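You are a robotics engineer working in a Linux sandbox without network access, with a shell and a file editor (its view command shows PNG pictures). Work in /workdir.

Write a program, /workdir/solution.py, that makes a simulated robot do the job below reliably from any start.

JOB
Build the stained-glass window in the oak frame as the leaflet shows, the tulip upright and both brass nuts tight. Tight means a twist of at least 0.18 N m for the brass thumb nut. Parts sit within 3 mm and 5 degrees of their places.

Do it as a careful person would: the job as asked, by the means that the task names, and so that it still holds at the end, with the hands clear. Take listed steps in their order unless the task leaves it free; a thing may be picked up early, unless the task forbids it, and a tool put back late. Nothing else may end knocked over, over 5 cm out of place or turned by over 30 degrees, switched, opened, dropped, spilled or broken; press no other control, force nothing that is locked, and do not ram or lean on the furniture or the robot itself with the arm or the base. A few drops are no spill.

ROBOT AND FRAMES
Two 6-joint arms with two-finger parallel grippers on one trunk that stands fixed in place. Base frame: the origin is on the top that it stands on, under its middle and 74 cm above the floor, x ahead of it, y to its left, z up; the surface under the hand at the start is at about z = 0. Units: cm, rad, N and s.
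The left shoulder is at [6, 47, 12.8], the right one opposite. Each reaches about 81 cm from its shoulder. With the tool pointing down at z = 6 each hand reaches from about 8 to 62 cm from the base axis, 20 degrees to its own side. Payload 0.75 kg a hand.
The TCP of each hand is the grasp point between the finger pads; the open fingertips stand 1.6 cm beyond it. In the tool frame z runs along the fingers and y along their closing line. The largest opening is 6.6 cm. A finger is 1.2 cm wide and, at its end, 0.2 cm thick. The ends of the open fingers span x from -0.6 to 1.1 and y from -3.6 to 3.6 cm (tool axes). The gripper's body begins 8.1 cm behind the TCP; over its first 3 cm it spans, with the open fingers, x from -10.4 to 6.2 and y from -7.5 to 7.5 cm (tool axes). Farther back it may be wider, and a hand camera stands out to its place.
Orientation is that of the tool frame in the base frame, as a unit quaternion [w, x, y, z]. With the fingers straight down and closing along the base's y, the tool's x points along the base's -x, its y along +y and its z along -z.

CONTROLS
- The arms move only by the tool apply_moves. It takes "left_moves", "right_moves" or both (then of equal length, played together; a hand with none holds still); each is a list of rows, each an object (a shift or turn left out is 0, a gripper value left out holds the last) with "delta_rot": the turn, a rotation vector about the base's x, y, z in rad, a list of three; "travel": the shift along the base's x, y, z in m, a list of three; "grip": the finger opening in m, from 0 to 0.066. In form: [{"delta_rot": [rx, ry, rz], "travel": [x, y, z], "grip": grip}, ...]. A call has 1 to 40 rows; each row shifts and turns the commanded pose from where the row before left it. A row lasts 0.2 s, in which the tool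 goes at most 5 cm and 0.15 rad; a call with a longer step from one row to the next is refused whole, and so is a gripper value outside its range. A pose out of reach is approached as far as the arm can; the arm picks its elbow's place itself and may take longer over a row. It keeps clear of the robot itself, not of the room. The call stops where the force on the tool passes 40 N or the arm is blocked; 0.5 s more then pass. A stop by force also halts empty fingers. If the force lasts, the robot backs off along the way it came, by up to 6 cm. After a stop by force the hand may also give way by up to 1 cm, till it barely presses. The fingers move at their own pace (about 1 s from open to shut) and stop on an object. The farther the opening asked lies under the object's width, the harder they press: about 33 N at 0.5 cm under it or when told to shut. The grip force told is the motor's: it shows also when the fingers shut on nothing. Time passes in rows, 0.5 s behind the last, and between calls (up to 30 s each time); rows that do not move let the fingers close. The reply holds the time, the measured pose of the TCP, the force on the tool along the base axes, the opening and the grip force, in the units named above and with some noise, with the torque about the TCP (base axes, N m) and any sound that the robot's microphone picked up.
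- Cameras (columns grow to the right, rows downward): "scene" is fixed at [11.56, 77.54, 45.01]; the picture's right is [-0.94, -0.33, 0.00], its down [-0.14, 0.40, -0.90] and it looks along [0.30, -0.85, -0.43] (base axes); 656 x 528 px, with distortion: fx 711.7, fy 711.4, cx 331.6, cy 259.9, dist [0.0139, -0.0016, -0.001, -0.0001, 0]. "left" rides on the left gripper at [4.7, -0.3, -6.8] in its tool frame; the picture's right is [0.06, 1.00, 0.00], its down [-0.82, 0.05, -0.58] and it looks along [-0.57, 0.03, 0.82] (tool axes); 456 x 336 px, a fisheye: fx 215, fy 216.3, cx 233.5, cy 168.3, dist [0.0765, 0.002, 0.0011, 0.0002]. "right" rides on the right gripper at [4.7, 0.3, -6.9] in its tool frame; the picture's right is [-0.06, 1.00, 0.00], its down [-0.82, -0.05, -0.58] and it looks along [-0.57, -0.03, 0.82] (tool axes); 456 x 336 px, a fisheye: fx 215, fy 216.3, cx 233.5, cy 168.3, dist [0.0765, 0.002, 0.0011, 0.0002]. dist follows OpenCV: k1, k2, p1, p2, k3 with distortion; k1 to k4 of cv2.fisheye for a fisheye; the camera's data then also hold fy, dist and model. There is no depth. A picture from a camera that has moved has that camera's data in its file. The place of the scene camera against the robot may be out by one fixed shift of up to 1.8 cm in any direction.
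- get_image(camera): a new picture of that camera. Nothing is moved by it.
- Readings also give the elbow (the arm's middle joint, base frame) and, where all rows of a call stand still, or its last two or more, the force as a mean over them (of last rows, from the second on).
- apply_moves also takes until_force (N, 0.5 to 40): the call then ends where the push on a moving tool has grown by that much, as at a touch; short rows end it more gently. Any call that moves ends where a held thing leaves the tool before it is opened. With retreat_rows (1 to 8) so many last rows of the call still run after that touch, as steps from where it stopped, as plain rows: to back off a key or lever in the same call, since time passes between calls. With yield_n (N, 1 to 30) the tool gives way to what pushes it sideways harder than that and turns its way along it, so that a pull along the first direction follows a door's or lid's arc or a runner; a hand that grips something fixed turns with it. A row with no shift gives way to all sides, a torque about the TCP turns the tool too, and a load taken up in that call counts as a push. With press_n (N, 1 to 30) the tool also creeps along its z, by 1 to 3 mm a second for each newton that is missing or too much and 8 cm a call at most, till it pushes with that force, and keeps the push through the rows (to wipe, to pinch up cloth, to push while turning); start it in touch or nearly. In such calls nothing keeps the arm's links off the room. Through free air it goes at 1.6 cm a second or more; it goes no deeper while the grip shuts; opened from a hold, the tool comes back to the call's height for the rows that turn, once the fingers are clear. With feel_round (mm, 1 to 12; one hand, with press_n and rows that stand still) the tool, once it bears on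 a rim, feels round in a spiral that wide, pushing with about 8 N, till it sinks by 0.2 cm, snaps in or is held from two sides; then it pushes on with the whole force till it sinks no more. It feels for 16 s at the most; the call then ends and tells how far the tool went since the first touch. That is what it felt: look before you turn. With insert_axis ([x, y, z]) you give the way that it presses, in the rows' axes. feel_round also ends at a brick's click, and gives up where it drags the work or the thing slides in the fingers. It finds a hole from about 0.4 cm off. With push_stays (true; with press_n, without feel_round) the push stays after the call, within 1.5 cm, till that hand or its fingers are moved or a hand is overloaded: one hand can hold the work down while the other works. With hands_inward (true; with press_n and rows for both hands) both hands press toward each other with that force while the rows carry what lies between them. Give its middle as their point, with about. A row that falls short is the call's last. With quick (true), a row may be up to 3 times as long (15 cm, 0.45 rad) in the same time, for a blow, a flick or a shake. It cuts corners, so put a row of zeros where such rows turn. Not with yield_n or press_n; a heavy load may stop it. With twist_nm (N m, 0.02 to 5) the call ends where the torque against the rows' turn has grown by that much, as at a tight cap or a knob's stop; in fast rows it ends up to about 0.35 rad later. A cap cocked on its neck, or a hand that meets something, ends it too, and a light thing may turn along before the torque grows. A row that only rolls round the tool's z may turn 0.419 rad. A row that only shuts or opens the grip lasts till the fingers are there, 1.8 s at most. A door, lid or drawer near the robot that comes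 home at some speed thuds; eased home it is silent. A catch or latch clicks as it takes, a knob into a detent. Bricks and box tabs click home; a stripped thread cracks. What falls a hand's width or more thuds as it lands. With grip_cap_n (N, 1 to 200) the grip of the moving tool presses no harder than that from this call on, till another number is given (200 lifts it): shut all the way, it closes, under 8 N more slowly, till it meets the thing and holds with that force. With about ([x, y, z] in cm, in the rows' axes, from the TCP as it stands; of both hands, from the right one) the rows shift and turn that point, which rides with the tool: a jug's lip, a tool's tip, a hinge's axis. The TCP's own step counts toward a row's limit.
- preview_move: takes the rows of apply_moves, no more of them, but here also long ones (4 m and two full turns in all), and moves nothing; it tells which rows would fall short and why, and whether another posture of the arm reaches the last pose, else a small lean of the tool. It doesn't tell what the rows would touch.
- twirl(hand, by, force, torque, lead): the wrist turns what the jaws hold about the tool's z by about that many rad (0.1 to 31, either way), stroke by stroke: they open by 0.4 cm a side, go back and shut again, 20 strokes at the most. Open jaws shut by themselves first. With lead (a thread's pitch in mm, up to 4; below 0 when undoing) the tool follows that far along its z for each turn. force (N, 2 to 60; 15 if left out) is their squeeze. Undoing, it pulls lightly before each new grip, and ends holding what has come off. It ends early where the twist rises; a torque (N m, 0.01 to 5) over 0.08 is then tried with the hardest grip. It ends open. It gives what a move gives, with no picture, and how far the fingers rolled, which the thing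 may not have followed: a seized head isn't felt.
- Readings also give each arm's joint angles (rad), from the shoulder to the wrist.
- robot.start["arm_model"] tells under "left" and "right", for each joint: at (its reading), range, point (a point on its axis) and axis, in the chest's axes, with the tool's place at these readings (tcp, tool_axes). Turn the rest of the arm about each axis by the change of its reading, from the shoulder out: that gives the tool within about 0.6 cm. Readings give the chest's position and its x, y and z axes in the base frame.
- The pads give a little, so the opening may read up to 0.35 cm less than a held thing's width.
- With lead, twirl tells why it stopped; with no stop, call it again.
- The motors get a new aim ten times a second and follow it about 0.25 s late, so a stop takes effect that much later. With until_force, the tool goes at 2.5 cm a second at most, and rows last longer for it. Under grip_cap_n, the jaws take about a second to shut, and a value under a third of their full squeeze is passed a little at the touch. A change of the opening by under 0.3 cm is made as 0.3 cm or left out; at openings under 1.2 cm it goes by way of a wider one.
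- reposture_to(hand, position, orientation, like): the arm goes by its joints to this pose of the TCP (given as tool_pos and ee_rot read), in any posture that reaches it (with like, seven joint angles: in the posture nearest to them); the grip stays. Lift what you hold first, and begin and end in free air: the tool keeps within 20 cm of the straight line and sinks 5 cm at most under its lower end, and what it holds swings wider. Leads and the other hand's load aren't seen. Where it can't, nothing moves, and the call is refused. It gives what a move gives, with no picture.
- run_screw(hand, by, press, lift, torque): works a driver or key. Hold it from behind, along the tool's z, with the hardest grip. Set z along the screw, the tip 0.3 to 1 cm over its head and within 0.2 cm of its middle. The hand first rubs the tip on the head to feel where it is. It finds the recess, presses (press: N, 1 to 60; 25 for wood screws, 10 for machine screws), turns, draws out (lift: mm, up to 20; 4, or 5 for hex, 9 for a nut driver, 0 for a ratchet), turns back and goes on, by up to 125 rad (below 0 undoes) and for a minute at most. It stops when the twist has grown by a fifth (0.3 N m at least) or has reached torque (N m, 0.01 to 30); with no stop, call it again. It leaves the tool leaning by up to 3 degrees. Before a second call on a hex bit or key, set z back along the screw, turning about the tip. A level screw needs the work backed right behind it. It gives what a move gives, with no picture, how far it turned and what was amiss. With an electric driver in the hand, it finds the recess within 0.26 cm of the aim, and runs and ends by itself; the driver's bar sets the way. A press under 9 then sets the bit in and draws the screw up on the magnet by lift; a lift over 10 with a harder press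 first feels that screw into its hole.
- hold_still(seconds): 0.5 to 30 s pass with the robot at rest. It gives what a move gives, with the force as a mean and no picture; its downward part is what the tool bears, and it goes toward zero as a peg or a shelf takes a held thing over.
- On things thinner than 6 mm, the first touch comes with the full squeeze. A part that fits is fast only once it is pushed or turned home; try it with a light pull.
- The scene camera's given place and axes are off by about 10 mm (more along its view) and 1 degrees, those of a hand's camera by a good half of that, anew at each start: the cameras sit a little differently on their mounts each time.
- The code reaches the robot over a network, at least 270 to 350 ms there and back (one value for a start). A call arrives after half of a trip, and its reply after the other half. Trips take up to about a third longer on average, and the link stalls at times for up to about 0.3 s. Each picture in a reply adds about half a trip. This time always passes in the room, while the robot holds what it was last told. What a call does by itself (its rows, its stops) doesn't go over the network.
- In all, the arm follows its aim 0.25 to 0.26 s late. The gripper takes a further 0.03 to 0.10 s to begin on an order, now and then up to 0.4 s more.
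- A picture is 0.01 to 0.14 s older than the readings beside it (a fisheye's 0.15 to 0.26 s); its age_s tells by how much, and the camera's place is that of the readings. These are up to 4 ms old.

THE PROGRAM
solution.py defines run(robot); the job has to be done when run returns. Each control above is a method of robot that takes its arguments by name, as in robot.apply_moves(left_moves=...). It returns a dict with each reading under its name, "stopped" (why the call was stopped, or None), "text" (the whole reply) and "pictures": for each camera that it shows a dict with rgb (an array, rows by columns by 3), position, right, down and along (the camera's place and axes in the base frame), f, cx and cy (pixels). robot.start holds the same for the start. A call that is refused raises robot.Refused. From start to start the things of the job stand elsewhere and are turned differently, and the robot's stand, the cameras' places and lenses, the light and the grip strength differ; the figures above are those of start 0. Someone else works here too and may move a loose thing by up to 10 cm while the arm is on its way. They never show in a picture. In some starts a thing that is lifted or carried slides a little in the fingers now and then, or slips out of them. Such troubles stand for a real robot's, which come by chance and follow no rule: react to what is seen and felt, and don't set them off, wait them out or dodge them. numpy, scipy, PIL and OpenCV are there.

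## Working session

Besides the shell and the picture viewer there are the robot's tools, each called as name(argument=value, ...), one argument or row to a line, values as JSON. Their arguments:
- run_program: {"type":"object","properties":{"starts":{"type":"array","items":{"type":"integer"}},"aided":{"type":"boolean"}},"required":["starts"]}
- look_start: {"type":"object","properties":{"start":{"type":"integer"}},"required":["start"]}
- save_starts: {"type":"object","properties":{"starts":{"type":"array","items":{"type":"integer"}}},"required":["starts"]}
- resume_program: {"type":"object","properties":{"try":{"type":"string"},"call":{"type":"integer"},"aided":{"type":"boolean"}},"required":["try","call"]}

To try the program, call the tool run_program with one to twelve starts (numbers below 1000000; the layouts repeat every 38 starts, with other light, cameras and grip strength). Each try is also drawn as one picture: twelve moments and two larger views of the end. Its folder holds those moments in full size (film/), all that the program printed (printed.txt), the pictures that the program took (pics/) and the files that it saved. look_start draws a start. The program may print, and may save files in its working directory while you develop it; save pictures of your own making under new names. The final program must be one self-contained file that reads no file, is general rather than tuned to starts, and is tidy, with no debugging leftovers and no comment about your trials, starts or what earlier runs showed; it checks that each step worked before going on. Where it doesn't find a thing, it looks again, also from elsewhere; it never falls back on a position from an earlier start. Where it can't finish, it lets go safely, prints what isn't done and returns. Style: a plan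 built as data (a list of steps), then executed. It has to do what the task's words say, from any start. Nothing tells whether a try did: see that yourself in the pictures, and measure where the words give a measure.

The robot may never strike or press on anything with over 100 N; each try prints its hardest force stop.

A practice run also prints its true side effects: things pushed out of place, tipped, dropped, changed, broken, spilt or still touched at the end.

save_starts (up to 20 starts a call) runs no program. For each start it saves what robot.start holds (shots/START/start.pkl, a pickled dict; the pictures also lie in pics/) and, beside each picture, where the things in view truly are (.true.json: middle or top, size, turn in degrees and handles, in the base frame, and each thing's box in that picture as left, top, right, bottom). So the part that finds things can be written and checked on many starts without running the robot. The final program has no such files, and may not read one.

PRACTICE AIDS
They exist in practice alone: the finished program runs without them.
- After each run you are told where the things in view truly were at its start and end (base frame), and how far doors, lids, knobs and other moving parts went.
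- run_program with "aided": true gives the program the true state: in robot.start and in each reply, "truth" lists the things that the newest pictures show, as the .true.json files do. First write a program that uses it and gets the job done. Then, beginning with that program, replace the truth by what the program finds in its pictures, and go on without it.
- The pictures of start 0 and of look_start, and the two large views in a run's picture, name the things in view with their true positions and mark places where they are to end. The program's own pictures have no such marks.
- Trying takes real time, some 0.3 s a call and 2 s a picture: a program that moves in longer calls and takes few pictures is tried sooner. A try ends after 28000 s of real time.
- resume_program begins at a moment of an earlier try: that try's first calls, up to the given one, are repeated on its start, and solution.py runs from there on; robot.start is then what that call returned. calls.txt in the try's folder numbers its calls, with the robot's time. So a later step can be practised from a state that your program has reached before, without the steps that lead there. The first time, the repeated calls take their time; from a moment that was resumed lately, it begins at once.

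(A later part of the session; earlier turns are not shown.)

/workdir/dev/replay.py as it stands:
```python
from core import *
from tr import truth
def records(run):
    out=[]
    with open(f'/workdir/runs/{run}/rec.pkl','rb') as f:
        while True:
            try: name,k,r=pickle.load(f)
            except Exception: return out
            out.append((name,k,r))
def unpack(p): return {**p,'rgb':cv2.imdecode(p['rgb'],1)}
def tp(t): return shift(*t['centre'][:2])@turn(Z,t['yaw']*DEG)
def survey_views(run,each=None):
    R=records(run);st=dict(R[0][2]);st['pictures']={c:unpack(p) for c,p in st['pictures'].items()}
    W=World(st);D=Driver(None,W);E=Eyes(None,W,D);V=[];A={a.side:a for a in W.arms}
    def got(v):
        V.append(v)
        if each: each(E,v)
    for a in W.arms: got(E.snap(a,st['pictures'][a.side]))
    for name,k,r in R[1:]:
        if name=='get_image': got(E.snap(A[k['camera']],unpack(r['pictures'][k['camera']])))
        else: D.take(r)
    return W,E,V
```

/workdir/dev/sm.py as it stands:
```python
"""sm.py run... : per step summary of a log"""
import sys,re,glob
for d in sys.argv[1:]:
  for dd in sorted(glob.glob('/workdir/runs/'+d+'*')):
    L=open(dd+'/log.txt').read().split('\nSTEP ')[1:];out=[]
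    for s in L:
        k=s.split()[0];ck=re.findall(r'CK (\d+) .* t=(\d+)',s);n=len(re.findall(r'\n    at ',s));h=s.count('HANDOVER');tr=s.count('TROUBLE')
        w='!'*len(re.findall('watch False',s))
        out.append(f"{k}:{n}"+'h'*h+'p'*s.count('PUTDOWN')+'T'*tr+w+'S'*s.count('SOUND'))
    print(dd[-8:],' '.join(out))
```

```bash
cd /workdir && cat dev/h_6.py dev/ck.py dev/ins.py dev/ov.py; python3 dev/sm.py 021 | cut -c1-260
```

```text
plain_run=run
def wrap(o,name,before=None,after=None):
    f=getattr(o,name)
    def g(*a,**k):
        if before: before(*a)
        r=f(*a,**k)
        if after: after(r,*a)
        return r
    setattr(o,name,g)
def run(robot):
    robot=Recorder(robot)
    if robot.start.get('time',9)==0: B=Builder(robot);S=Spy(B);k0=None
    else: B,S,k0=resume(robot);k0=k0[0] if isinstance(k0,tuple) else k0
    D,H,F,E,W=B.driver,B.hands,B.fitting,B.eyes,B.world;cur={};N=lambda:robot.n+getattr(B,'n0',0);seen=[];troubles=[];lean=lambda a:round(np.arccos(-a.world()[2,2])/DEG)
    def truths(v,*a):
        for t in robot.pic.get('truth') or []:
            c=np.array(t['centre']);same=[o for o in seen if o['name']==t['name']]
            held=[a.load for a in W.arms if a.load and norm(a.load.middle()-c)<4 and a.load.name.split()[0] in t['name']]
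            if held: log('    held-err',N(),held[0].middle()-c,'tilt',t['tilt'],round(np.arccos(min(1,abs(held[0].world()[2,2])))/DEG));continue
            if t['name']=='oak frame' and B.frame.found: cur['fe']=B.frame.world()[:2,3]-c[:2]
            if not any(norm(c-o['centre'])<.25 and abs(o['tilt']-t['tilt'])<3 and abs(o['yaw']-t['yaw'])<2 for o in same):
                if S.on and 'nut' not in t['name'] or S.on and c[2]<20: log('    TRUTH',N(),t['name'],c,t['yaw'],t['tilt'])
                seen.append(t)
    wrap(E,'snap',after=truths)
    def moved(r,arm,*a):
        if 'sp' in cur and arm.load: m=F.miss(*cur['sp']);log('    at',N(),m[:,0].mean(),m[:,1],'z',m[:,2],'F',force(B,arm))
    wrap(D,'follow',after=moved)
    wrap(H,'reach',lambda t,p:log('  reach',N(),t.name,t.middle(),p.arm.side,'w',p.grip.width,'open',p.opening,'cost',p.cost,'askew',twist_of(invert(p.grip.tool)@p.tool)[3:]/DEG,'misses',len(t.failed_picks)))
    wrap(H,'shut_on',after=lambda r,t,p:log('  shut',N(),p.arm.opening,'lean',lean(p.arm),twist_of(p.arm.grip.tool@t.place)*[1,1,1,57,57,57]))
    wrap(H,'check_hold',after=lambda r,a:log('  hold',N(),a.opening,twist_of(a.load.place@a.grip.tool)*[1,1,1,57,57,57]))
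    wrap(H,'hand_over',lambda *a:log(' HANDOVER',N()));wrap(H,'put_down',lambda *a:log(' PUTDOWN',N(),a[1][:3,3]))
    wrap(B.survey,'search',lambda t:log(' SEARCH',N(),t.name,t.middle()),lambda r,t:log(' found',N(),t.middle(),t.world()[2,:3]))
    wrap(F,'insert',lambda s,p:(cur.pop('sp',0),dump(B,(cur['k'],'held'))))
    wrap(F,'bring_over',after=lambda r,s,p:(log(' over',N(),'release',r,'lean',lean(p.parent),'frame-err',cur.get('fe')),cur.update(sp=(s,p))))
    wrap(E,'go_to_see',after=lambda r,a,p,*x:S.on and log('  see',N(),a.side,r,norm(a.camera.world()[:3,3]-np.mean(p,0)),unit(a.camera.world()[:3,3]-np.mean(p,0))@B.frame.world()[:3,:3]))
    wrap(F,'next_aim',after=lambda r,s,p,t:log('   aim',len(t),r))
    wrap(E,'slide_of',after=lambda r,*a:r and log('   SLIDE',r))
    def timeout(*a):
        if robot.last['time']>globals().get('CAP',3000): raise TimeoutError
    wrap(E,'snap',timeout)
    wrap(F,'feel_stud',after=lambda r,*a:log('  stud',r))
    wrap(F,'locate',lambda *a:cur.pop('sp',0),lambda r,s,p,h:log(' located',N(),twist_of(invert(s.place)@p.place)*[1,1,1,57,57,57]))
    wrap(E,'try_out',after=lambda r,t,par,pl,*a:S.on and log('   try',t.name[:5],pl[:3,3],'%.2f'%r[0]))
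    wrap(F,'screw',lambda *a:dump(B,(cur['k'],'screw')))
    wrap(F,'stroke',after=lambda r,s,p,h,*a:log('  stroke',N(),p.arm.side,'lean',lean(p.arm),'h',h,'turned',r[0]/DEG,r[1],'asked',a[0]/DEG,cur.get('w'),[(t['foot_top_z'][0],t['yaw']) for t in robot.pic.get('truth') or [] if 'nut' in t['name'] and t['centre'][2]>20]))
    wrap(D,'grip',lambda a,o:cur.update(w=[] if o==0 else cur.get('w',[])+[a.opening,(D.stop or '')[40:70]]),lambda r,a,o:o==0 and cur.update(w=[a.opening,robot.last.get(a.side+'_grip_force')]))
    wrap(B.shifter,'drag',lambda p,e:log(' DRAG',N(),B.frame.world()[:2,3],p.tool[:3,3],e[:2,3]),lambda r,*a:log(' dragged',N(),B.frame.world()[:2,3],B.frame.world()[:2,0]))
    at=B.attempt
    def attempt(step):
        try: at(step)
        except Trouble as e: cur.pop('sp',0);log('TROUBLE',N(),e);troubles.append(f'{cur["k"]}@{N()}:{e}');dump(B,(cur['k'],'trouble'));raise
    B.attempt=attempt
    global print
    pr,print=print,lambda *a:None
    k=k0 or 0;cur['k']=-1
    try:
        if k0 is None: B.survey.run(robot.start);log('survey',[t.name for t in W.things if not t.known()])
        S.on=True
        for k in range(k0 or 0,LAST if 'LAST' in globals() else 14):
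            cur['k']=k;log('STEP',k,PLAN[k].part);dump(B,k);B.carry_out(PLAN[k])
        k+=1
    except Trouble as e: log('GIVE UP',e)
    except TimeoutError: log('TIMEOUT');troubles.insert(0,'TIMEOUT')
    except Exception:
        import traceback;log(traceback.format_exc());troubles.append('CRASH '+traceback.format_exc()[-300:])
    B.clear_hands();S.flush();log('END',k,troubles);pr('done',k,'t=%.0f cpu=%.0f'%(robot.last['time'],time.process_time()),[t[:60] for t in troubles[:8]])
import os
def log(*a):
    with open('log.txt','a') as f: f.write(' '.join(str(np.round(x,2) if isinstance(x,(np.ndarray,float,np.floating)) else x) for x in a)+'\n')
np.set_printoptions(precision=2,suppress=True,linewidth=200)
def dump(B,tag):
    """checkpoint for resume_program"""
    W=B.world;P=W.parts();ix={id(p):i for i,p in enumerate(P)}
    enc=lambda v:('#',ix[id(v)]) if isinstance(v,Body) else ('g',tuple(v)) if isinstance(v,Grip) else ('v',v)
    d=dict(cov=W.covariance,parts=[{k:enc(v) for k,v in vars(p).items() if k!='kind'} for p in P],room=(W.room[1][0].bounds[1,1],W.room[2][0].bounds[0,0],W.room[3][0].bounds[0,1]),start=getattr(B,'start0',None) or B.robot.start,tag=tag)
    pickle.dump(d,open(f'ck_{B.robot.n+getattr(B,"n0",0)}.pkl','wb'));log('CK',B.robot.n+getattr(B,'n0',0),tag,'t=%.0f cpu=%.0f'%(B.robot.last['time'],time.process_time()))
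def load(robot,path):
    d=pickle.load(open(path,'rb'));st=robot.start;robot.start=d['start'];B=Builder(robot);robot.start=st;B.start0=d['start'];B.n0=int(path.split('ck_')[1][:-4])
    W=B.world;P=W.parts();W.covariance=d['cov'];W.room=room_shapes(*d['room'])
    for p,vs in zip(P,d['parts']): vars(p).update({k:P[v] if t=='#' else Grip(*v) if t=='g' else v for k,(t,v) in vs.items()})
    return B,d['tag']
class Spy:
    """logs fits and saves overlays"""
    def __init__(s,B):
        s.B=B;E=B.eyes;m=E.measure;s.n=0;s.view=None;s.txt='';s.on=False;sn=E.snap
        def measure(view,thing,*a,**k):
            r=m(view,thing,*a,**k)
            if view is s.view and len(s.txt)<90: s.txt+=' %s%.2f'%(thing.name[:2],r.quality)
            return r
        def snap(arm,*a):
            s.flush();s.view=sn(arm,*a);s.txt='';s.call=B.robot.n+getattr(B,'n0',0);s.state=None;return s.view
        E.measure=measure;E.snap=snap;pl=B.driver.play
        def play(*a,**k):
            s.flush();r=pl(*a,**k)
            if not r: log('  STOP',B.robot.n+getattr(B,'n0',0),B.driver.stop,extra(B.robot.last)[:200])
            t=B.robot.last['text']
            if 'hear' in t or 'sound' in t or 'thud' in t or 'click' in t or 'crack' in t: log('  SOUND',[l for l in t.split('\n') if any(w in l for w in('hear','sound','thud','click','crack'))])
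            return r
        B.driver.play=play
    def flush(s):
        v=s.view;s.view=None
        if v is None or not s.on: return
        s.B.eyes.aim(v);items=s.B.world.shapes();pts=[]
        for k,(sh,p) in enumerate(items):
            if norm(carry(p,sh.middle)-v.pose[:3,3])<45: pts.append(Outline(v,sh,p,[i for i in items if i[1] is not p],gap=3).projected(p)[0])
        os.makedirs('ov',exist_ok=True);pickle.dump((cv2.imencode('.png',v.rgb)[1],pts,f'{s.call}{v.arm.side[0]}'+s.txt),open(f'ov/{s.call}.pkl','wb'));log('  pic',s.call,v.arm.side[0],s.txt)
def truth_of(B,name,near):
    r=B.robot.r.get_image(camera='scene');B.robot.n+=1;c=[t for t in r.get('truth',[]) if name in t['name']]
    return c and (lambda t:(t['centre'],t['yaw'],t['tilt'],t['foot_top_z']))(min(c,key=lambda t:norm(np.array(t['centre'])-near)))
def extra(r):
    return ' | '.join(l for l in r['text'].split('\n') if not l.startswith(('time','left_','right_','chest')) and 'allow a turn' not in l)
def force(B,arm): return np.array(B.robot.last.get(arm.side+'_mean force',B.robot.last[arm.side+'_ft_force']))
def resume(robot):
    B,tag=load(robot,'/workdir/runs/'+open('/workdir/dev/resume.txt').read().strip());S=Spy(B);S.on=True;return B,S,tag
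"""ins.py tag runglob [steps]: replays recorded insertions through the present estimator; prints the estimated miss at the real entry"""
from core import *
from replay import records,unpack
import re
exec(open('/workdir/dev/ck.py').read())
log=lambda *a:None
class R0:
    n=0
    def __init__(s,st): s.start=st
def events(run):
    L=open(f'/workdir/runs/{run}/log.txt').read().split('\n');out=[];cur=None
    for l in L:
        m=re.match(r"CK (\d+) \((\d+), 'held'\)",l)
        if m: cur=dict(ck=int(m[1]),k=int(m[2]),ats=[],stud=None)
        elif cur and l.startswith('    at '):
            z=[float(x) for x in re.search(r'z \[(.*?)\]',l)[1].split()];cur['ats'].append((int(l.split()[1]),np.mean(z)))
        elif cur and l.startswith('TROUBLE'): cur['fail']=True;out.append(cur);cur=None
        elif cur and l.startswith(' located'): out.append(cur);cur=None
    return out
def replay(run,R,e,verbose=False,show=None):
    B,_=load(R0(None),f'/workdir/runs/{run}/ck_{e["ck"]}.pkl');W,F,E,D=B.world,B.fitting,B.eyes,B.driver
    step=PLAN[e['k']];arm=[a for a in W.arms if a.load][0];part=arm.load;seat=F.seat(step)
    for t in F.built():
        if t.kind is LONG: W.reset(t,B.frame,shift(np.sign(t.place[0,3])*SOCKET_U,0,SOCKET_FLOOR),STANDING if 'STANDING' in globals() else spread(.03,.03,.02,.05,.05,1.5))
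    lim=seat.entry-(0.3 if part.kind is NUT else 1.0 +.3*(part.kind is SHORT))
    end=next((c for c,z in e['ats'] if z<lim and all(z2<seat.entry for c2,z2 in e['ats'] if c2>c)),None) if not e.get('fail') else e['ats'][-1][0] if e['ats'] else None
    if end is None: return
    A={a.side:a for a in W.arms};i=e['ck']+1;first=True;obs=0;errs=[]
    while i<=end:
        n,k,r=R[i]
        if n=='get_image':
            if first:
                first=False;tw=min(part.kind.twins,key=lambda t:norm(twist_of(invert(seat.place)@part.world()@t)[3:]));W.relabel(part,tw)
            pics=[]
            while R[i][0]=='get_image': pics.append(R[i]);i+=1
            q=list(pics);obs+=len(pics)>1
            class Rob:
                def get_image(s,camera): p=q.pop(0);assert p[1]['camera']==camera;return {'pictures':{camera:unpack(p[2]['pictures'][camera])}}
            E.robot=Rob();V=[];sn=E.snap
            E.snap=lambda a:(V.append(sn(a)),V[-1])[1]
            try: F.watch(part) if len(pics)>1 else F.see_frame([B.hands.check_hold(arm)])
            except Trouble as t: print('  trouble',t)
            E.snap=sn
            T=[t for t in pics[-1][2].get('truth') or [] if part.name.split()[0] in t['name'] and norm(part.middle()-t['centre'])<5]
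            if T: errs.append(T[0]['tilt']-np.arccos(abs(part.world()[2,2]))/DEG if T[0]['tilt']<90 else 180-T[0]['tilt']-np.arccos(abs(part.world()[2,2]))/DEG)
            if verbose: print('  ',i,F.miss(step,part).ravel(),twist_of(invert(seat.place)@part.world())[3:]/DEG,T and T[0]['tilt'],part.middle()-(T[0]['centre'] if T else 0))
            if show is not None: show+=[draw(E.aim(v),W.shapes(),s=2,txt=str(i)) for v in V]
        else: D.take(r);i+=1
    return F.miss(step,part),obs,errs,part.kind.name
if __name__=='__main__':
    rows=[]
    for d in sorted(sum((glob.glob('/workdir/runs/'+g+'*') for g in sys.argv[2].split(',')),[])):
        run=os.path.basename(d);R=records(run)
        for e in events(run):
            if len(sys.argv)>3 and str(e['k']) not in sys.argv[3].split(','): continue
            if e.get('fail') or len(e['ats'])>130: continue
            o=replay(run,R,e)
            if o: rows.append((run,e['k'],len(e['ats']),*o))
    pickle.dump(rows,open(f'/workdir/tmp/ins_{sys.argv[1]}.pkl','wb'))
"""ov.py run ncol scale call[:x,y,w,h] ... -> tmp/s.png (negative scale: no overlay)"""
import sys,pickle,cv2,numpy as np,glob
run,n,s=sys.argv[1],int(sys.argv[2]),float(sys.argv[3]);ims=[];plain=s<0;s=abs(s)
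cols=[(255,0,255),(255,255,0),(0,0,255),(0,255,255),(255,0,0),(0,255,0)]
for a in sys.argv[4:]:
    c,*crop=a.split(':');png,pts,txt=pickle.load(open(f'/workdir/runs/{run}/ov/{c}.pkl','rb'))
    im=cv2.resize(cv2.imdecode(png,1)[:,:,::-1],None,fx=s,fy=s,interpolation=cv2.INTER_CUBIC)
    for k,P in enumerate([] if plain else pts):
        for u in P: cv2.circle(im,tuple(np.round(((u+.5)*s-.5)*8).astype(int).tolist()),5 if s<2 else 7,cols[k%6],-1,cv2.LINE_AA,3)
    if crop:
        x,y,w,h=map(int,crop[0].split(','));x=int(np.clip(x-w/2,0,456-w));y=int(np.clip(y-h/2,0,336-h));im=im[int(y*s):int(y*s)+int(h*s),int(x*s):int(x*s)+int(w*s)].copy()
    cv2.putText(im,txt,(3,14),0,.45,(0,0,0),3);cv2.putText(im,txt,(3,14),0,.45,(255,255,255),1);ims.append(im)
while len(ims)%n: ims.append(ims[0]*0)
cv2.imwrite('/workdir/tmp/s.png',np.vstack([np.hstack(ims[i:i+n]) for i in range(0,len(ims),n)]))
start420 0:24 1:9 2:24 3:17 4:11 5:74 6:9 7:20hT 8:9 9:8 10:8 11:7 12:29 13:28
start422 0:10 1:25 2:25h 3:17hh 4:0TTTTTTTTTT
start423 0:8 1:143hTT 2:8h 3:8 4:9 5:8 6:18 7:21TT 8:22 9:8 10:12 11:9 12:6 13:7
start425 0:22 1:31 2:16 3:10hhh 4:36hS 5:87T 6:8h 7:46 8:7 9:8 10:10h 11:9 12:7TT 13:6
start429 0:30 1:28 2:8 3:13 4:10 5:29p 6:44 7:7 8:9 9:13 10:9 11:18 12:8pp 13:10
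start432 0:31T 1:0TTTTTTTTTT
start440 0:8 1:23 2:9h 3:11h 4:18h 5:34 6:54TT 7:43pTT 8:11h 9:7 10:0TTTTTTTTTT
start443 0:17 1:12 2:9h 3:71h 4:32hS 5:6 6:9TT 7:5pT 8:78pTTTTTTTTTT
start445 0:17 1:5 2:8h 3:8h 4:9h 5:64h 6:7h 7:34 8:10h 9:11h 10:7h 11:14 12:16 13:0TTTTTTTTTT
start446 0:103T 1:8 2:8 3:10 4:10 5:6 6:26TT 7:9h 8:7 9:13 10:8 11:8 12:10 13:7
start447 0:8 1:11 2:17 3:21 4:21T 5:7 6:7T 7:8h 8:14 9:8 10:15 11:6 12:14 13:8
start455 0:79 1:187hTT 2:43h 3:7hS 4:18 5:6 6:6T 7:0TTTTTTTTTT
```

```bash
cd /workdir && cat src/30_vision.py src/45_clear.py
```

```text
# ---------------------------------------------------------------- pictures

# Material, then mean and deviation of (log red/green, log blue/green, log green) against the table's.
COLOURS = (
    (TABLE, (0.00, 0.00, 0.00), (0.035, 0.045, 0.25)),
    (TABLE, (0.02, -0.03, -0.45), (0.04, 0.06, 0.25)),
    (OAK, (0.37, -0.22, 0.05), (0.06, 0.09, 0.22)),
    (OAK, (0.47, -0.38, -0.35), (0.06, 0.10, 0.28)),
    (OAK, (0.58, -0.52, -0.90), (0.08, 0.13, 0.35)),
    (PLY, (0.25, -0.08, 0.22), (0.05, 0.07, 0.18)),
    (PLY, (0.35, -0.20, -0.10), (0.06, 0.09, 0.25)),
    (PLY, (0.48, -0.38, -0.65), (0.08, 0.12, 0.30)),
    (LEAD, (0.13, 0.11, -0.45), (0.05, 0.06, 0.28)),
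    (LEAD, (0.08, 0.03, -1.05), (0.06, 0.07, 0.30)),
    (LEAD, (0.23, -0.02, -0.85), (0.07, 0.08, 0.32)),
    (BRASS, (0.40, -0.75, -0.30), (0.10, 0.20, 0.40)),
    (BRASS, (0.20, -0.70, -0.55), (0.08, 0.24, 0.35)),
    (BRASS, (0.20, -0.35, 0.30), (0.07, 0.14, 0.18)),
    (BLACK, (0.15, 0.05, -1.45), (0.07, 0.09, 0.42)),
    (PAPER, (0.15, 0.06, 0.28), (0.045, 0.055, 0.22)),
    (GLASS, (0.04, 0.02, 0.12), (0.055, 0.06, 0.28)),
)
CLIPPED, GLARING = 250, np.array([-0.12, -0.12, 5.8])
COLOUR_LOW, COLOUR_STEP, COLOUR_BINS = np.array([-0.3, -1.4, -2.4]), np.array([0.02, 0.03, 0.1]), (56, 60, 32)


def colour_table():
    """How well each colour suits each material, from 0 to 255."""
    grid = np.indices(COLOUR_BINS).reshape(3, -1).T * COLOUR_STEP + COLOUR_LOW
    table = np.zeros((ANY + 1, len(grid)), np.float32)
    table[ANY] = 0.6
    for material, mean, deviation in COLOURS:
        table[material] = np.maximum(table[material], 1 / (1 + (norm((grid - mean) / deviation) / 2.3) ** 6))
    table[STAINED] = 1 - table[TABLE]
    return (255 * table).astype(np.uint8)


SUITS = colour_table()


def log_colours(rgb):
    level = np.log(cv2.GaussianBlur(rgb.astype(np.float32), (0, 0), 0.7) + 10)
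    return np.dstack([level[..., 0] - level[..., 1], level[..., 2] - level[..., 1], level[..., 1]])


def table_colour(rgb, known=None):
    """The table's colour in a picture: the greenest colour that is common there, unless the camera is overexposed."""
    if known is GLARING or known is None and np.mean(rgb.min(2) >= CLIPPED) > 0.3:
        return GLARING
    colours = log_colours(rgb)[::3, ::3].reshape(-1, 3)
    colours = colours[colours[:, 2] > 4.3]
    centre = known
    if known is None:
        centre = np.median(colours[colours[:, 0] <= np.percentile(colours[:, 0], 30)], 0)
    for _ in range(3):
        near = colours[norm((colours - centre) / (0.06, 0.09, 0.7)) < 1]
        if len(near) < 500:
            break
        centre = np.median(near, 0)
    return centre


def gradients(image):
    """The products of a colour image's slopes along its columns and rows."""
    dx, dy = (cv2.Sobel(image, cv2.CV_32F, *order, scale=1 / 8) for order in ((1, 0), (0, 1)))
    return [np.einsum('ijk,ijk->ij', a, b) for a, b in ((dx, dx), (dx, dy), (dy, dy))]


def look_up(image, pixels):
    pixels = pixels.astype(np.float32)
    return cv2.remap(image, pixels[..., 0], pixels[..., 1], cv2.INTER_LINEAR, borderMode=cv2.BORDER_REPLICATE)


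class View:
    """A fisheye picture, with where its camera stood and what is thought to be in it."""

    def __init__(self, picture, table):
        self.rgb, self.table = picture['rgb'], table
        if table is GLARING:
            self.rgb = self.rgb + np.maximum(self.rgb - np.float32(170), 0) ** 2 / 95
        self.size = np.array(self.rgb.shape[1::-1])
        self.focal = np.array([picture['f'], picture['fy']])
        self.centre = np.array([picture['cx'], picture['cy']])
        self.bend = np.r_[np.array(picture['dist'])[::-1], 1.0]
        self.pose, self.robot_parts = np.eye(4), []
        self.arm = self.joints = self.opening = self.other = None

    def project(self, points):
        """Pixels of points in the camera's frame."""
        radius = np.hypot(points[..., 0], points[..., 1]) + 1e-9
        angle = np.arctan2(radius, points[..., 2])
        return points[..., :2] * (angle * np.polyval(self.bend, angle ** 2) / radius)[..., None] * self.focal + self.centre

    def pixels(self, points):
        return self.project(carry(invert(self.pose), points))

    def rays(self, pixels):
        flat = (pixels - self.centre) / self.focal
        radius = angle = norm(flat) + 1e-9
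        for _ in range(6):
            angle = radius / np.polyval(self.bend, angle ** 2)
        return np.c_[flat * (np.sin(angle) / radius)[:, None], np.cos(angle)] @ self.pose[:3, :3].T

    def shows(self, pixels, border=4):
        return ((pixels > border) & (pixels < self.size - 1 - border)).all(-1) & (norm(pixels - self.centre) < 250)

    @functools.lru_cache(3)
    def colours(self):
        return log_colours(self.rgb) - self.table.astype(np.float32)

    @functools.lru_cache(4)
    def tones(self):
        return cv2.GaussianBlur(self.rgb.astype(np.float32), (0, 0), 0.5)

    @functools.lru_cache(18)
    def materials(self, blur):
        """For each material a map of how well the pixels suit it."""
        if blur:
            return np.array([cv2.GaussianBlur(layer, (0, 0), blur) for layer in self.materials(0)])
        bins = np.rint((self.colours() - COLOUR_LOW) / COLOUR_STEP).astype(int)
        maps = SUITS[:, np.ravel_multi_index(tuple(bins.transpose(2, 0, 1)), COLOUR_BINS, mode='clip')]
        if self.table is GLARING:
            red, green, blue = self.rgb.transpose(2, 0, 1)
            for material, glare in ((TABLE, (green > 290) & (red < 1.03 * blue)), (PLY, (red > 290) & (red > 1.03 * blue)),
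                                    (OAK, (red > 290) & (red > 1.4 * blue)), (GLASS, green > 290)):
                maps[material, glare] = 255
        return maps

    @functools.lru_cache(18)
    def edges(self, blur):
        """For eight directions a map of the edges that run across them."""
        if blur:
            return np.array([cv2.convertScaleAbs(cv2.GaussianBlur(layer, (0, 0), blur), alpha=1 + 0.25 * blur)
                             for layer in self.edges(0)])
        xx, xy, yy = gradients(cv2.GaussianBlur(22 * np.sqrt(self.tones() + 8), (0, 0), 0.7))
        angles = np.arange(8, dtype=np.float32)[:, None, None] * np.float32(np.pi / 8)
        cos, sin = np.cos(angles), np.sin(angles)
        across = np.sqrt(np.abs(cos * cos * xx + 2 * cos * sin * xy + sin * sin * yy))
        clear = np.maximum(across - 1.5 * np.roll(across, 4, 0) - 1, 0)
        return (255 * clear / (clear + 6)).astype(np.uint8)

    def cast(self, rays, scene):
        """What each ray meets first: its depth, its index in the scene (or -1), material and normal."""
        origin = self.pose[:3, 3]
        depth = np.where(rays[:, 2] < -1e-3, -origin[2] / np.minimum(rays[:, 2], -1e-3), 1e3)
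        spot = origin + rays * depth[:, None]
        material = np.where((spot[:, 0] > 0) & (spot[:, 0] < 64) & (np.abs(spot[:, 1] + 10) < 49), TABLE, ANY)
        owner, normal = np.full(len(rays), -1), np.tile(Z, (len(rays), 1))
        for number, (shape, place) in enumerate(scene):
            which, hit, plane = shape.cast(carry(invert(place), origin), rays @ place[:3, :3], depth)
            depth[which], owner[which], material[which] = hit, number, shape.paint[plane]
            normal[which] = shape.planes[plane, :3] @ place[:3, :3].T
        return depth, owner, material, normal


class Outline:
    """The edge points of a shape that a view should show, with the materials on their two sides."""

    def __init__(self, view, shape, place, others, wanted=None, gap=3.5):
        self.view, self.place = view, place
        relative = invert(view.pose) @ place
        sight = shape.points - invert(relative)[:3, 3]
        distance = norm(sight)
        facing = np.einsum('nij,nj->ni', shape.sides, sight) < 0
        scale = view.focal[0] * norm(np.cross(shape.tangents, sight)) / distance ** 2
        use = np.where(shape.soft, facing[:, 0] != facing[:, 1], facing.any(1)) & (shape.spacing * scale > gap)
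        use &= view.shows(view.project(carry(relative, shape.points)))
        if wanted is not None:
            use &= wanted(shape.points)
        index = np.flatnonzero(use)
        self.points, self.tangents = shape.points[index], shape.tangents[index]
        pixels, normals = self.projected(place)
        probes = np.concatenate([pixels, pixels - 1.4 * normals, pixels + 1.4 * normals])
        depth, owner, material, normal = (a.reshape(3, len(index), *a.shape[1:]) for a in
                                          view.cast(view.rays(probes), [(shape, place)] + others + view.robot_parts))
        distance = distance[index]
        seen = (depth[0] > distance - 0.06) & (owner[1:] == 0).any(0)
        seen &= ~((owner[1:] > 0) & (depth[1:] < distance - 0.8)).any(0)
        distinct = material[1] != material[2]
        bent = np.einsum('ni,ni->n', normal[1], normal[2]) < 0.9
        seen &= distinct | bent | (np.abs(depth[1] - depth[2]) > 1.0)
        weight = np.where(distinct, 1.0, np.where(bent, 0.45, 0.2))
        weight *= np.where(carry(place, self.points)[:, 2] < 0.15, 0.4, 1.0)
        self.points, self.tangents, self.weight = self.points[seen], self.tangents[seen], weight[seen]
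        self.left, self.right, self.index = material[1, seen], material[2, seen], index[seen]
        self.edge, self.outward = shape.edge[self.index], 1.0 * (owner[1, seen] == 0) - (owner[2, seen] == 0)

    def projected(self, place):
        relative = invert(self.view.pose) @ place
        pixels = self.view.project(carry(relative, self.points))
        along = unit(self.view.project(carry(relative, self.points + 0.01 * self.tangents)) - pixels)
        return pixels, along[:, ::-1] * (-1, 1)

    def slopes(self, place):
        """How the pixels move with a twist of the shape."""
        relative = invert(self.view.pose) @ place
        moves = np.concatenate([np.broadcast_to(np.eye(3), (len(self.points), 3, 3)),
                                np.cross(np.eye(3), self.points[:, None])], 1)
        moved = self.view.project(carry(relative, self.points[:, None] + 1e-4 * moves))
        return ((moved - self.view.project(carry(relative, self.points))[:, None]) / 1e-4).transpose(0, 2, 1)

    def rate(self, place, twists, blur):
        """A rough mark for how well each of many twists of the shape suits the picture."""
        pick = slice(None, None, len(self.points) // 220 + 1)
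        pixels, normals = (a[pick] for a in self.projected(place))
        moved = pixels + (twists @ self.slopes(place)[pick].reshape(-1, 6).T).reshape(len(twists), -1, 2)
        width, height = self.view.size

        def read(maps, layer, offset):
            at = np.rint(moved + offset * normals).astype(np.int32)
            index = (layer * height + at[..., 1].clip(0, height - 1)) * width + at[..., 0].clip(0, width - 1)
            return maps.ravel()[index] * np.float32(1 / 255)

        materials, left, right, reach = self.view.materials(blur), self.left[pick], self.right[pick], 1 + blur
        direction = np.rint(np.arctan2(normals[:, 1], normals[:, 0]) * 8 / np.pi).astype(int) % 8
        on_left, on_right = read(materials, left, -reach), read(materials, right, reach)
        mark = read(self.view.edges(blur), direction, 0) * (0.4 + on_left * on_right) + 0.3 * (on_left + on_right)
        mark -= 0.25 * (left != right) * (read(materials, left, reach) + read(materials, right, -reach))
        return mark @ self.weight[pick] * pick.step

    def measure(self, place, reach):
        """For each point: how far off the picture's edge lies, how clear it is, and the slopes of that offset.

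        The last of the seven slopes is for a picture that shows the whole outline a little too wide or too narrow.
        """
        pixels, normals = self.projected(place)
        steps = np.arange(-reach - 2, reach + 2.01, 0.5)
        line = pixels[:, None] + steps[:, None] * normals[:, None]
        along = normals[:, None, ::-1] * (-1.3, 1.3)
        tones = sum(look_up(self.view.tones(), line + k * along) for k in (-1, 0, 1)) / 3
        contrast = norm(tones[:, 5:-3] - tones[:, 3:-5])
        width, height = self.view.size
        at = np.rint(line).astype(int).clip(0, (width - 1, height - 1))
        suits = [self.view.materials(0)[side[:, None], at[..., 1], at[..., 0]] / 255 for side in (self.left, self.right)]
        support = np.sqrt((0.15 + 0.85 * np.maximum(suits[0][:, :-8], suits[0][:, 1:-7]))
                          * (0.15 + 0.85 * np.maximum(suits[1][:, 8:], suits[1][:, 7:-1])))
        strength = contrast * 11 / np.sqrt(tones[:, 4:-4].mean(2) + 8)
        steps, clear = steps[4:-4], support * np.maximum(strength - 2, 0) / (strength + 6)
        peak = np.zeros(contrast.shape, bool)
        peak[:, 1:-1] = (contrast[:, 1:-1] >= contrast[:, :-2]) & (contrast[:, 1:-1] > contrast[:, 2:])
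        best = (peak * clear * np.exp(-0.5 * (steps / (0.7 * reach)) ** 2)).argmax(1).clip(1, len(steps) - 2)
        rows = np.arange(len(best))
        before, top, after = (contrast[rows, best + k] for k in (-1, 0, 1))
        offset = steps[best] + 0.25 * np.clip((before - after) / (before - 2 * top + after - 1e-6), -1, 1)
        return offset, (peak * clear)[rows, best], np.c_[np.einsum('ni,nij->nj', normals, self.slopes(place)), self.outward]


Fit = namedtuple('Fit', 'place information pull quality amount')
LEAST_DOUBT = spread(*[0.002] * 3, *[0.01] * 3)
BLEED = 0.4
MODEL_DOUBT = spread(*[0.012] * 3, *[0.03] * 3)


def agreement(offset, clear):
    """How well the picture bears out edge points, from 0 to 1."""
    return np.minimum(clear / 0.5, 1) * np.exp(-0.5 * (offset / 0.7) ** 2)


def outlines_of(views, shape, place, others, wanted=None):
    outlines = [Outline(view, shape, place, others, wanted) for view in views]
    return [outline for outline in outlines if len(outline.points) > 3]


def search(outlines, place, covariance, offset):
    """The twist that suits the pictures best, by ever narrower random trials about the prior's `offset`."""
    slopes = np.concatenate([outline.slopes(place) for outline in outlines])
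    firmness = np.linalg.inv(covariance)
    twist, doubt = np.zeros(6), covariance * 1.5
    for _ in range(7):
        reach = np.sqrt(np.einsum('nij,jk,nik->n', slopes, doubt, slopes).mean())
        blur = 5.0 if reach > 14 else 2.5 if reach > 5 else 1.0
        trials = twist + RANDOM.standard_normal((500, 6)) @ np.linalg.cholesky(doubt).T
        trials[0] = twist
        marks = sum(outline.rate(place, trials, blur) for outline in outlines)
        marks -= 0.4 * np.einsum('ni,ij,nj->n', trials - offset, firmness, trials - offset)
        best = trials[np.argsort(-marks)[:25]]
        twist, doubt = best[:12].mean(0), np.cov(best.T) * 1.3 + doubt * 0.04
        if reach < 1.2:
            break
    return twist


def fit(views, shape, expected, covariance, others, wanted=None):
    """Fits a shape to pictures, from its expected pose and the covariance of that (in its own frame)."""
    place, covariance = expected, covariance + LEAST_DOUBT
    outlines = outlines_of(views, shape, place, others, wanted)
    for share in (1.0, 0.2):
        if not outlines:
            break
        slopes = np.concatenate([outline.slopes(place) for outline in outlines])
        if np.einsum('nij,jk,nik->n', slopes, covariance * share, slopes).mean() < (1.0 if share == 1 else 8.0):
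            break
        offset = twist_of(invert(place) @ expected)
        place = place @ twisted(search(outlines, place, covariance * share, offset * share))
        outlines = outlines_of(views, shape, place, others, wanted)
    if not outlines:
        return Fit(expected, np.zeros((6, 6)), np.zeros(6), 0.0, 0.0)
    firmness = block_diag(np.linalg.inv(covariance), 1 / BLEED ** 2)
    weight = np.concatenate([outline.weight for outline in outlines])
    crowd = np.concatenate([np.bincount(outline.edge)[outline.edge] for outline in outlines])
    trust = weight / (0.2 ** 2 + 0.2 ** 2 * crowd)
    for reach, scale in ((3.0, 1.2), (2.5, 0.8), (2.0, 0.6), (2.0, 0.5)):
        offset, clear, slope = (np.concatenate(a) for a in zip(*[o.measure(place, reach) for o in outlines]))
        step, back = np.zeros(7), np.r_[twist_of(invert(place) @ expected), 0]
        for _ in range(3):
            strength = trust * clear / (1 + ((offset - slope @ step) / scale) ** 2)
            information = slope.T @ (strength[:, None] * slope)
            step = np.linalg.solve(information + firmness, slope.T @ (strength * offset) + firmness @ back)
        place = place @ twisted(step[:6])
    offset = offset - slope @ step
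    information = information[:6, :6] - np.outer(information[6, :6], information[6, :6]) / (information + firmness)[6, 6]
    quality = agreement(offset, clear) @ weight / weight.sum()
    return Fit(place, information, slope.T[:6] @ (strength * offset), quality, weight.sum())


# ---------------------------------------------------------------- keeping clear

UPPER_SHAPE = Shape([box(3.0, 4.5, (0, 25), BLACK), box((-3.0, 9.0), 6.5, (25, 33.5), BLACK)], 1.0)
FORE_SHAPE = Shape([box(3.2, 4.8, (-3, 20), BLACK), box(3.5, 3.8, (20, 33.5), BLACK)], 1.0)
ARM_BALLS = ((UPPER, [(0, 0, 17), (1.5, -3.3, 29.5), (1.5, 3.3, 29.5)], 5.2),
             (FORE, [(0, 0, z) for z in range(0, 31, 5)], 5.6))
ARM_RADII = np.concatenate([[radius] * len(centres) for _, centres, radius in ARM_BALLS])


def fixed_shapes(*solids):
    return [(Shape([solid], 20.0), np.eye(4)) for solid in solids]


TRUNK = [(Shape([lathe([(5.5, 0), (5.5, 90)], BLACK, sides=12)], 1.0), np.eye(4))] + [
    (Shape([lathe([(10.5, 0), (10.5, 8), (8.5, 16)], BLACK, sides=12)], 1.0), shift(*at[:2])) for at in SHOULDERS.values()]
UNSEEN_THINGS = fixed_shapes(box((12, 80), (-35, 45), (0, 22.5), ANY))
UNSEEN_LEAFLET = fixed_shapes(box((48, 80), (-15, 45), (0, 27), ANY))


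def room_shapes(side_wall=-60.0, front_wall=66.0, neighbour=42.0):
    """The table, the two walls, the next kit on the table and the robot's trunk."""
    return fixed_shapes(box(200, 200, (-50, 0), TABLE), box(200, (side_wall - 50, side_wall), 200, ANY),
                        box((front_wall, front_wall + 50), 200, 200, ANY),
                        box((20, 80), (neighbour, 90), (0, 17), ANY)) + TRUNK


def separation(moving, places, fixed, cap):
    """The gap between two shapes, for many poses of the first in the frame of the second."""
    gaps = fixed.gaps(carry(places, moving.corners), cap)
    centres = carry(places, moving.middle[None])[:, 0]
    reach = np.ptp(centres, axis=0) / 2 + norm(moving.half) + cap
    rim = fixed.rim[(np.abs(fixed.rim - (centres.min(0) + centres.max(0)) / 2) < reach).all(1)]
    return np.minimum(gaps, moving.gaps(carry(invert(places), rim), cap)) if len(rim) else gaps


def shape_clearance(moving, places, obstacles, cap):
    """The gap between a shape and the obstacles, for many poses of it, up to `cap`."""
    gaps, centres = np.full(len(places), float(cap)), carry(places, moving.middle[None])[:, 0]
    for shape, place in obstacles:
        back = invert(place)
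        near = (shape.rough_distance(carry(back, centres)) < norm(moving.half) + cap) & (gaps > -0.3)
        if near.any():
            gaps[near] = np.minimum(gaps[near], separation(moving, back @ places[near], shape, cap))
    return gaps


def clearance(arm, joints, obstacles, opening=None, load=None, cap=3.0):
    """The gap between an arm and the obstacles for rows of readings; `load` is a shape and its pose in the hand."""
    links = link_poses(arm.side, joints + arm.offsets)
    balls = np.concatenate([carry(links[:, link], np.array(centres, float)) for link, centres, _ in ARM_BALLS], 1)
    tools, hand = links[:, TOOL] @ arm.place, hand_shape(round(arm.opening if opening is None else opening, 1))
    gaps = shape_clearance(hand, tools, obstacles, cap)
    if load:
        gaps = np.minimum(gaps, shape_clearance(load[0], tools @ load[1], obstacles, cap))
    for shape, place in obstacles:
        if norm(place[:2, 3] - SHOULDERS[arm.side][:2]) > 0.01:
            gaps = np.minimum(gaps, shape.gaps(carry(invert(place), balls), cap, ARM_RADII))
    return gaps


JOINT_REACH = np.array([50.0, 45.0, 40.0, 22.0, 24.0, 12.0])


def way_between(a, b):
    """Roughly how far, in cm, the hand goes between two sets of joint angles."""
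    return norm((a - b) * JOINT_REACH)


def find_path(arm, goal, obstacles, load=None, margin=2.5):
    """Joint angles that lead from the arm's posture to the goal, or None; only near its ends the way may pass closer."""
    ends = np.array([arm.joints, goal])
    end_gaps = clearance(arm, ends, obstacles, load=load, cap=margin)
    low, high = joint_limits(arm.side)

    def free_part(a, b):
        """The points from a toward b, as far as they are clear."""
        points = np.linspace(a, b, int(way_between(a, b) / 2.0) + 2)[1:]
        need = np.minimum(margin, (end_gaps - 0.2 + 0.02 * margin ** 2 * way_between(points[:, None], ends)).min(1))
        for first in range(0, len(points), 24):
            part = slice(first, first + 24)
            blocked = clearance(arm, points[part], obstacles, load=load, cap=margin) < need[part] - 1e-6
            if blocked.any():
                return points[:first + blocked.argmax()], False
        return points, True

    def grow(tree, toward):
        nearest = min(tree, key=lambda branch: way_between(branch[-1], toward))
        points, whole = free_part(nearest[-1], toward)
        if len(points) > 1 or whole:
            tree += [nearest + [point] for point in points[::-1][0 if whole else 1::8][::-1]]
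        return whole

    def straighten(path):
        for _ in range(10):
            dense = np.concatenate([np.linspace(a, b, 4, endpoint=False) for a, b in zip(path, path[1:])] + [path[-1:]])
            i, j = np.sort(RANDOM.integers(len(dense), size=2))
            if j // 4 > i // 4 and j % 4 + (j // 4 - i // 4 - 1) and free_part(dense[i], dense[j])[1]:
                path = path[:(i + 3) // 4] + [dense[i], dense[j]] + path[j // 4 + 1:]
        return path

    if free_part(*ends)[1]:
        return list(ends)
    trees = [[ends[0]]], [[ends[1]]]
    for tree, end in zip(trees, ends):
        tool = arm.tool_at(end)
        for way in (-tool[:3, 2], Z):
            for distance in (4, 8, 13):
                grow(tree, arm.joints_for(shift(*way * distance) @ tool).clip(low, high))
    for attempt in range(150):
        side, wide = attempt % 2, min(0.1 + attempt / 60, 1.0)
        sample = ends[side] + RANDOM.uniform(0, wide) * (ends[1 - side] - ends[side])
        sample += RANDOM.uniform(0.1, 0.9) * np.array([0, -0.8, 0, 0, -0.2, 0]) + RANDOM.normal(0, 0.7 * wide, 6)
        count = len(trees[side])
        grow(trees[side], sample.clip(low, high))
        if len(trees[side]) > count and grow(trees[1 - side], trees[side][-1][-1]):
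            return straighten(trees[0][-1] + trees[1][-1][-2::-1])
    return None
```

```bash
cd /workdir && f=runs/021_start425/log.txt; awk '/^STEP 4/,/^STEP 6/' $f | cut -c1-170 | head -150
```

```text
STEP 4 blue pane
CK 259 4 t=715 cpu=55
  pic 259 r  oa0.79 lo0.86 lo0.82 le0.84 le0.77 le0.32 le0.12 le0.09 le0.12 le0.08
  reach 261 blue pane [22.36 31.01  4.6 ] left w 0.4 open 2.4 cost 29.39 askew [0. 0. 0.] misses 0
  pic 265 l  pa0.79 bl0.52
  pic 267 l  pa0.76 bl0.49
  shut 269 0.29 lean 45 [-0.1  -0.    0.09  0.    0.25 -0.  ]
    held-err 271 [ 0.28 -0.18  0.01] tilt 0 0
  hold 271 0.29 [-0.01  0.02 -0.14  0.43 -0.7   0.27]
 HANDOVER 271
  pic 271 l  bl0.50 bl0.58
    held-err 274 [-0.06 -0.45 -0.01] tilt 105 75
  hold 274 0.29 [-0.01  0.03 -0.14  0.38 -0.59 -0.11]
  reach 274 blue pane [26.15 -0.45 41.9 ] right w 0.4 open 2.4 cost 27.08 askew [0. 0. 0.] misses 0
  pic 274 l  bl0.49 bl0.52
    held-err 279 [ 0.02 -0.44  0.02] tilt 105 75
  pic 279 r  bl0.61
    held-err 281 [ 0.07 -0.38 -0.03] tilt 105 75
  pic 281 r  bl0.57
  shut 284 0.29 lean 114 [-0.07  0.    0.03  0.    0.42  0.  ]
    held-err 287 [ 0.1  -0.47  0.07] tilt 105 75
  hold 287 0.29 [-0.1   0.01 -0.03 -0.07 -1.08 -0.28]
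CK 287 (4, 'held') t=791 cpu=58
  pic 287 r  bl0.57 bl0.59
 over 289 release 9.5 lean 49 frame-err [-0.03 -0.39]
  see 291 left True 15.93 [ 0.24 -0.93  0.29]
    held-err 292 [ 0.1  -0.31  0.07] tilt 1 0
  hold 292 0.29 [ -0.7   -0.     0.68 136.43  -0.02 115.94]
  pic 292 r  bl0.50 bl0.51
    held-err 293 [ 0.13 -0.42  0.05] tilt 1 0
  pic 293 l  oa0.72 oa0.71 lo0.73 lo0.86 bl0.68 bl0.68
    at 294 0.06 [0.02 0.03] z [16.61 16.59] F [ 9.49 13.95  4.83]
    held-err 295 [-0.02 -0.3  -0.  ] tilt 1 0
  hold 295 0.29 [  -0.64   -0.01    0.63 -136.59   -0.06 -115.47]
  pic 295 r  bl0.55 bl0.55
    held-err 296 [-0.03 -0.3   0.02] tilt 1 0
   aim 0 [0. 0.]
  pic 296 l  oa0.72 lo0.70 lo0.81 bl0.71 bl0.72
    at 297 -0.02 [-0.   -0.03] z [16.31 16.29] F [5.03 7.11 0.79]
    at 298 0.08 [-0.1  -0.06] z [15.79 15.8 ] F [3.83 5.97 1.33]
    at 299 0.05 [0.03 0.06] z [16.7  16.72] F [ -7.47 -11.07  -5.89]
   aim 1 [-0.03  0.03]
    at 300 -0.09 [-0.02 -0.04] z [16.33 16.34] F [ 9.66 14.34  4.18]
    at 301 -0.05 [0.03 0.05] z [16.08 16.08] F [ 9.85 14.15  4.66]
    at 302 -0.06 [0.04 0.01] z [15.97 15.97] F [ 8.24 10.88  8.16]
    at 303 -0.04 [0.04 0.05] z [16.71 16.68] F [ -7.51 -11.41  -5.23]
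   aim 2 [0.06 0.09]
    at 304 0.11 [0.07 0.06] z [16.34 16.35] F [ 9.69 14.44  4.51]
    at 305 0.09 [0.07 0.06] z [15.97 15.98] F [ 8.34 11.71  8.54]
    at 306 0.11 [0.05 0.06] z [16.57 16.6 ] F [ -7.87 -11.31  -5.46]
   aim 3 [-0.09 -0.12]
    at 307 -0.11 [0.01 0.  ] z [16.64 16.59] F [-0.39  0.35 -3.05]
    at 308 -0.11 [-0.16 -0.17] z [16.45 16.44] F [ 0.37  1.54 -1.66]
    at 309 0.09 [-0.15 -0.1 ] z [15.86 15.87] F [ 7.81 11.45  9.44]
    at 310 -0.1 [-0.17 -0.15] z [16.32 16.33] F [ -7.57 -11.19  -5.26]
  see 311 left True 15.31 [ 0.47 -0.77  0.43]
    at 312 0.03 [0.05 0.02] z [16.53 16.55] F [10.11 14.45  3.92]
    held-err 313 [ 0.02 -0.36  0.03] tilt 0 0
  hold 313 0.29 [  -0.66   -0.01    0.66 -136.92   -0.13 -115.09]
  pic 313 r  bl0.53 bl0.54
    held-err 314 [ 0.02 -0.26  0.03] tilt 0 0
   aim 4 [-0.03  0.15]
  pic 314 l  oa0.76 lo0.68 lo0.70 bl0.62 bl0.64
    at 315 -0.02 [0.14 0.16] z [16.26 16.27] F [ 9.74 14.13  4.52]
    at 316 -0.04 [0.16 0.19] z [15.91 15.91] F [6.22 8.33 6.62]
    at 317 -0.15 [0.12 0.11] z [16.75 16.71] F [ -6.98 -10.83  -5.43]
   aim 5 [0.15 0.03]
    at 318 0.22 [0.05 0.06] z [16.31 16.33] F [6.68 9.82 2.52]
    at 319 0.11 [-0.06 -0.04] z [15.8  15.81] F [ 7.24 11.03  5.4 ]
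    at 320 0.14 [0.   0.01] z [16.6  16.62] F [ -7.64 -11.43  -5.5 ]
   aim 6 [0.15 0.09]
    at 321 0.17 [0.2  0.17] z [16.32 16.31] F [ 9.58 14.21  4.2 ]
    at 322 0.09 [0.04 0.05] z [16.38 16.4 ] F [ 9.59 14.23  4.43]
    at 323 0.09 [0.01 0.01] z [15.85 15.84] F [5.77 7.59 4.24]
    at 324 0.24 [0.07 0.06] z [16.62 16.61] F [ -7.74 -11.24  -5.74]
   aim 7 [0.12 0.15]
    at 325 0.14 [0.14 0.18] z [16.32 16.31] F [ 9.83 14.35  4.51]
    at 326 0.08 [0.09 0.08] z [15.97 15.95] F [ 8.41 12.41  8.15]
    at 327 0.08 [0.16 0.14] z [16.64 16.65] F [ -7.18 -10.38  -5.37]
  see 329 left True 23.96 [-0.62 -0.68  0.39]
    at 330 -0.03 [0.01 0.03] z [16.69 16.69] F [ 7.98 11.83  3.41]
    held-err 331 [ 0.04 -0.29  0.06] tilt 0 0
  hold 331 0.29 [  -0.64   -0.01    0.62 -136.72   -0.06 -115.21]
  pic 331 r  bl0.53 bl0.53
    held-err 332 [ 0.03 -0.29 -0.03] tilt 0 0
   aim 8 [-0.12 -0.12]
  pic 332 l  oa0.75 lo0.91 lo0.85 bl0.77
    at 333 -0.09 [-0.14 -0.17] z [16.18 16.16] F [ 9.98 14.28  4.49]
    at 334 -0.04 [-0.21 -0.21] z [15.29 15.28] F [ 9.06 13.89  4.48]
    at 335 -0.07 [-0.17 -0.15] z [14.63 14.62] F [ 9.71 13.81  3.75]
    at 336 -0.01 [-0.19 -0.17] z [12.85 12.87] F [ 8.96 13.66  3.1 ]
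    at 337 -0.06 [-0.21 -0.2 ] z [11.18 11.17] F [ 8.42 13.46  2.22]
    at 338 -0.1 [-0.14 -0.14] z [9.7  9.69] F [ 7.46 12.32  1.63]
  SOUND ['heard: thud']
    TRUTH 341 blue pane [19.4  0.1  7.2] 170.0 0
  pic 341 l 
   try blue  [6.44 0.   3.36] 0.58
   try blue  [6.44 0.   3.96] 0.59
   try blue  [6.44 0.   4.56] 0.56
   try blue  [6.44 0.   5.16] 0.06
   try blue  [6.44 0.   5.76] 0.05
   try blue  [6.44 0.   6.36] 0.06
   try blue  [6.44 0.   6.96] 0.06
   try blue  [6.44 0.   7.56] 0.06
   try blue  [6.44 0.   8.16] 0.05
   try blue  [6.44 0.   8.76] 0.07
   try blue  [6.44 0.   9.36] 0.08
   try blue  [6.44 0.   9.96] 0.07
   try blue  [ 6.44  0.   10.56] 0.23
   try blue  [ 6.44  0.   11.16] 0.29
   try blue  [ 6.44  0.   11.76] 0.28
   try blue  [ 6.44  0.   12.36] 0.23
   try blue  [ 6.44  0.   12.96] 0.17
 located 342 [ 0.01  0.    0.06  0.33  0.19 -0.03]
STEP 5 short strip
CK 342 5 t=923 cpu=64
  pic 342 r  oa0.71 oa0.71 lo0.00 lo0.00 bl0.40 bl0.42 bl0.42 bl0.36 bl0.32
  reach 343 short strip [ 50.98 -14.19   0.58] right w 0.9 open 2.9 cost 2.92 askew [0. 0. 0.] misses 0
  pic 348 r  sh0.75
  pic 350 r  sh0.68 sh0.68
  shut 352 0.79 lean 11 [ 0.02  0.    0.07  0.   -0.15 -0.  ]
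    held-err 354 [-0.2  -0.61  0.04] tilt 4 4
  hold 354 0.79 [-0.16 -0.    0.05  0.43 -0.3   0.29]
CK 354 (5, 'held') t=955 cpu=66
  pic 354 r  sh0.78
 over 355 release 1.0 lean 10 frame-err [-0.01 -0.39]
  see 356 left True 19.31 [ 0.1  -0.96  0.25]
    held-err 357 [ 0.06 -0.27  0.2 ] tilt 1 0
  hold 357 0.79 [   0.26   -0.      0.05  -30.69    0.22 -176.07]
  pic 357 r  sh0.70 sh0.70
    held-err 358 [ 0.02 -0.27  0.13] tilt 1 0
  pic 358 l  oa0.76 lo0.87 lo0.76 sh0.82
    at 359 -0.07 [-0.11 -0.13] z [9.18 9.17] F [ 7.15 14.1   4.44]
    held-err 360 [ 0.02 -0.39  0.07] tilt 0 0
  hold 360 0.79 [   0.28    0.     -0.01  -32.08   -0.1  -175.89]
  pic 360 r  sh0.66 sh0.66
    held-err 361 [ 0.01 -0.39  0.04] tilt 0 0
   aim 0 [0. 0.]
  pic 361 l  oa0.76 lo0.87 lo0.75 sh0.86
    at 362 -0.04 [0.   0.01] z [8.99 8.96] F [ 6.91 14.69  4.77]
    at 363 0.05 [0.01 0.04] z [8.26 8.27] F [ 5.98 12.29  6.93]
    at 364 0.05 [0.04 0.05] z [9.34 9.36] F [ -5.84 -11.88  -6.24]
   aim 1 [-0.06 -0.03]
    at 365 -0.09 [-0.02 -0.04] z [9.09 9.08] F [ 7.14 14.87  4.8 ]
    at 366 -0.11 [-0.1  -0.11] z [8.66 8.62] F [ 4.82 10.57  8.88]
    at 367 -0.04 [ 0.01 -0.  ] z [9.42 9.45] F [ -6.01 -11.76  -6.4 ]
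   aim 2 [-0.06  0.09]
    at 368 -0.06 [0.03 0.05] z [8.99 9.  ] F [ 7.34 14.73  4.85]
    at 369 -0.1 [0.17 0.19] z [8.69 8.63] F [2.77 5.61 3.21]
    at 370 -0.07 [0.22 0.21] z [9.4  9.38] F [ -5.79 -11.7   -5.96]
```

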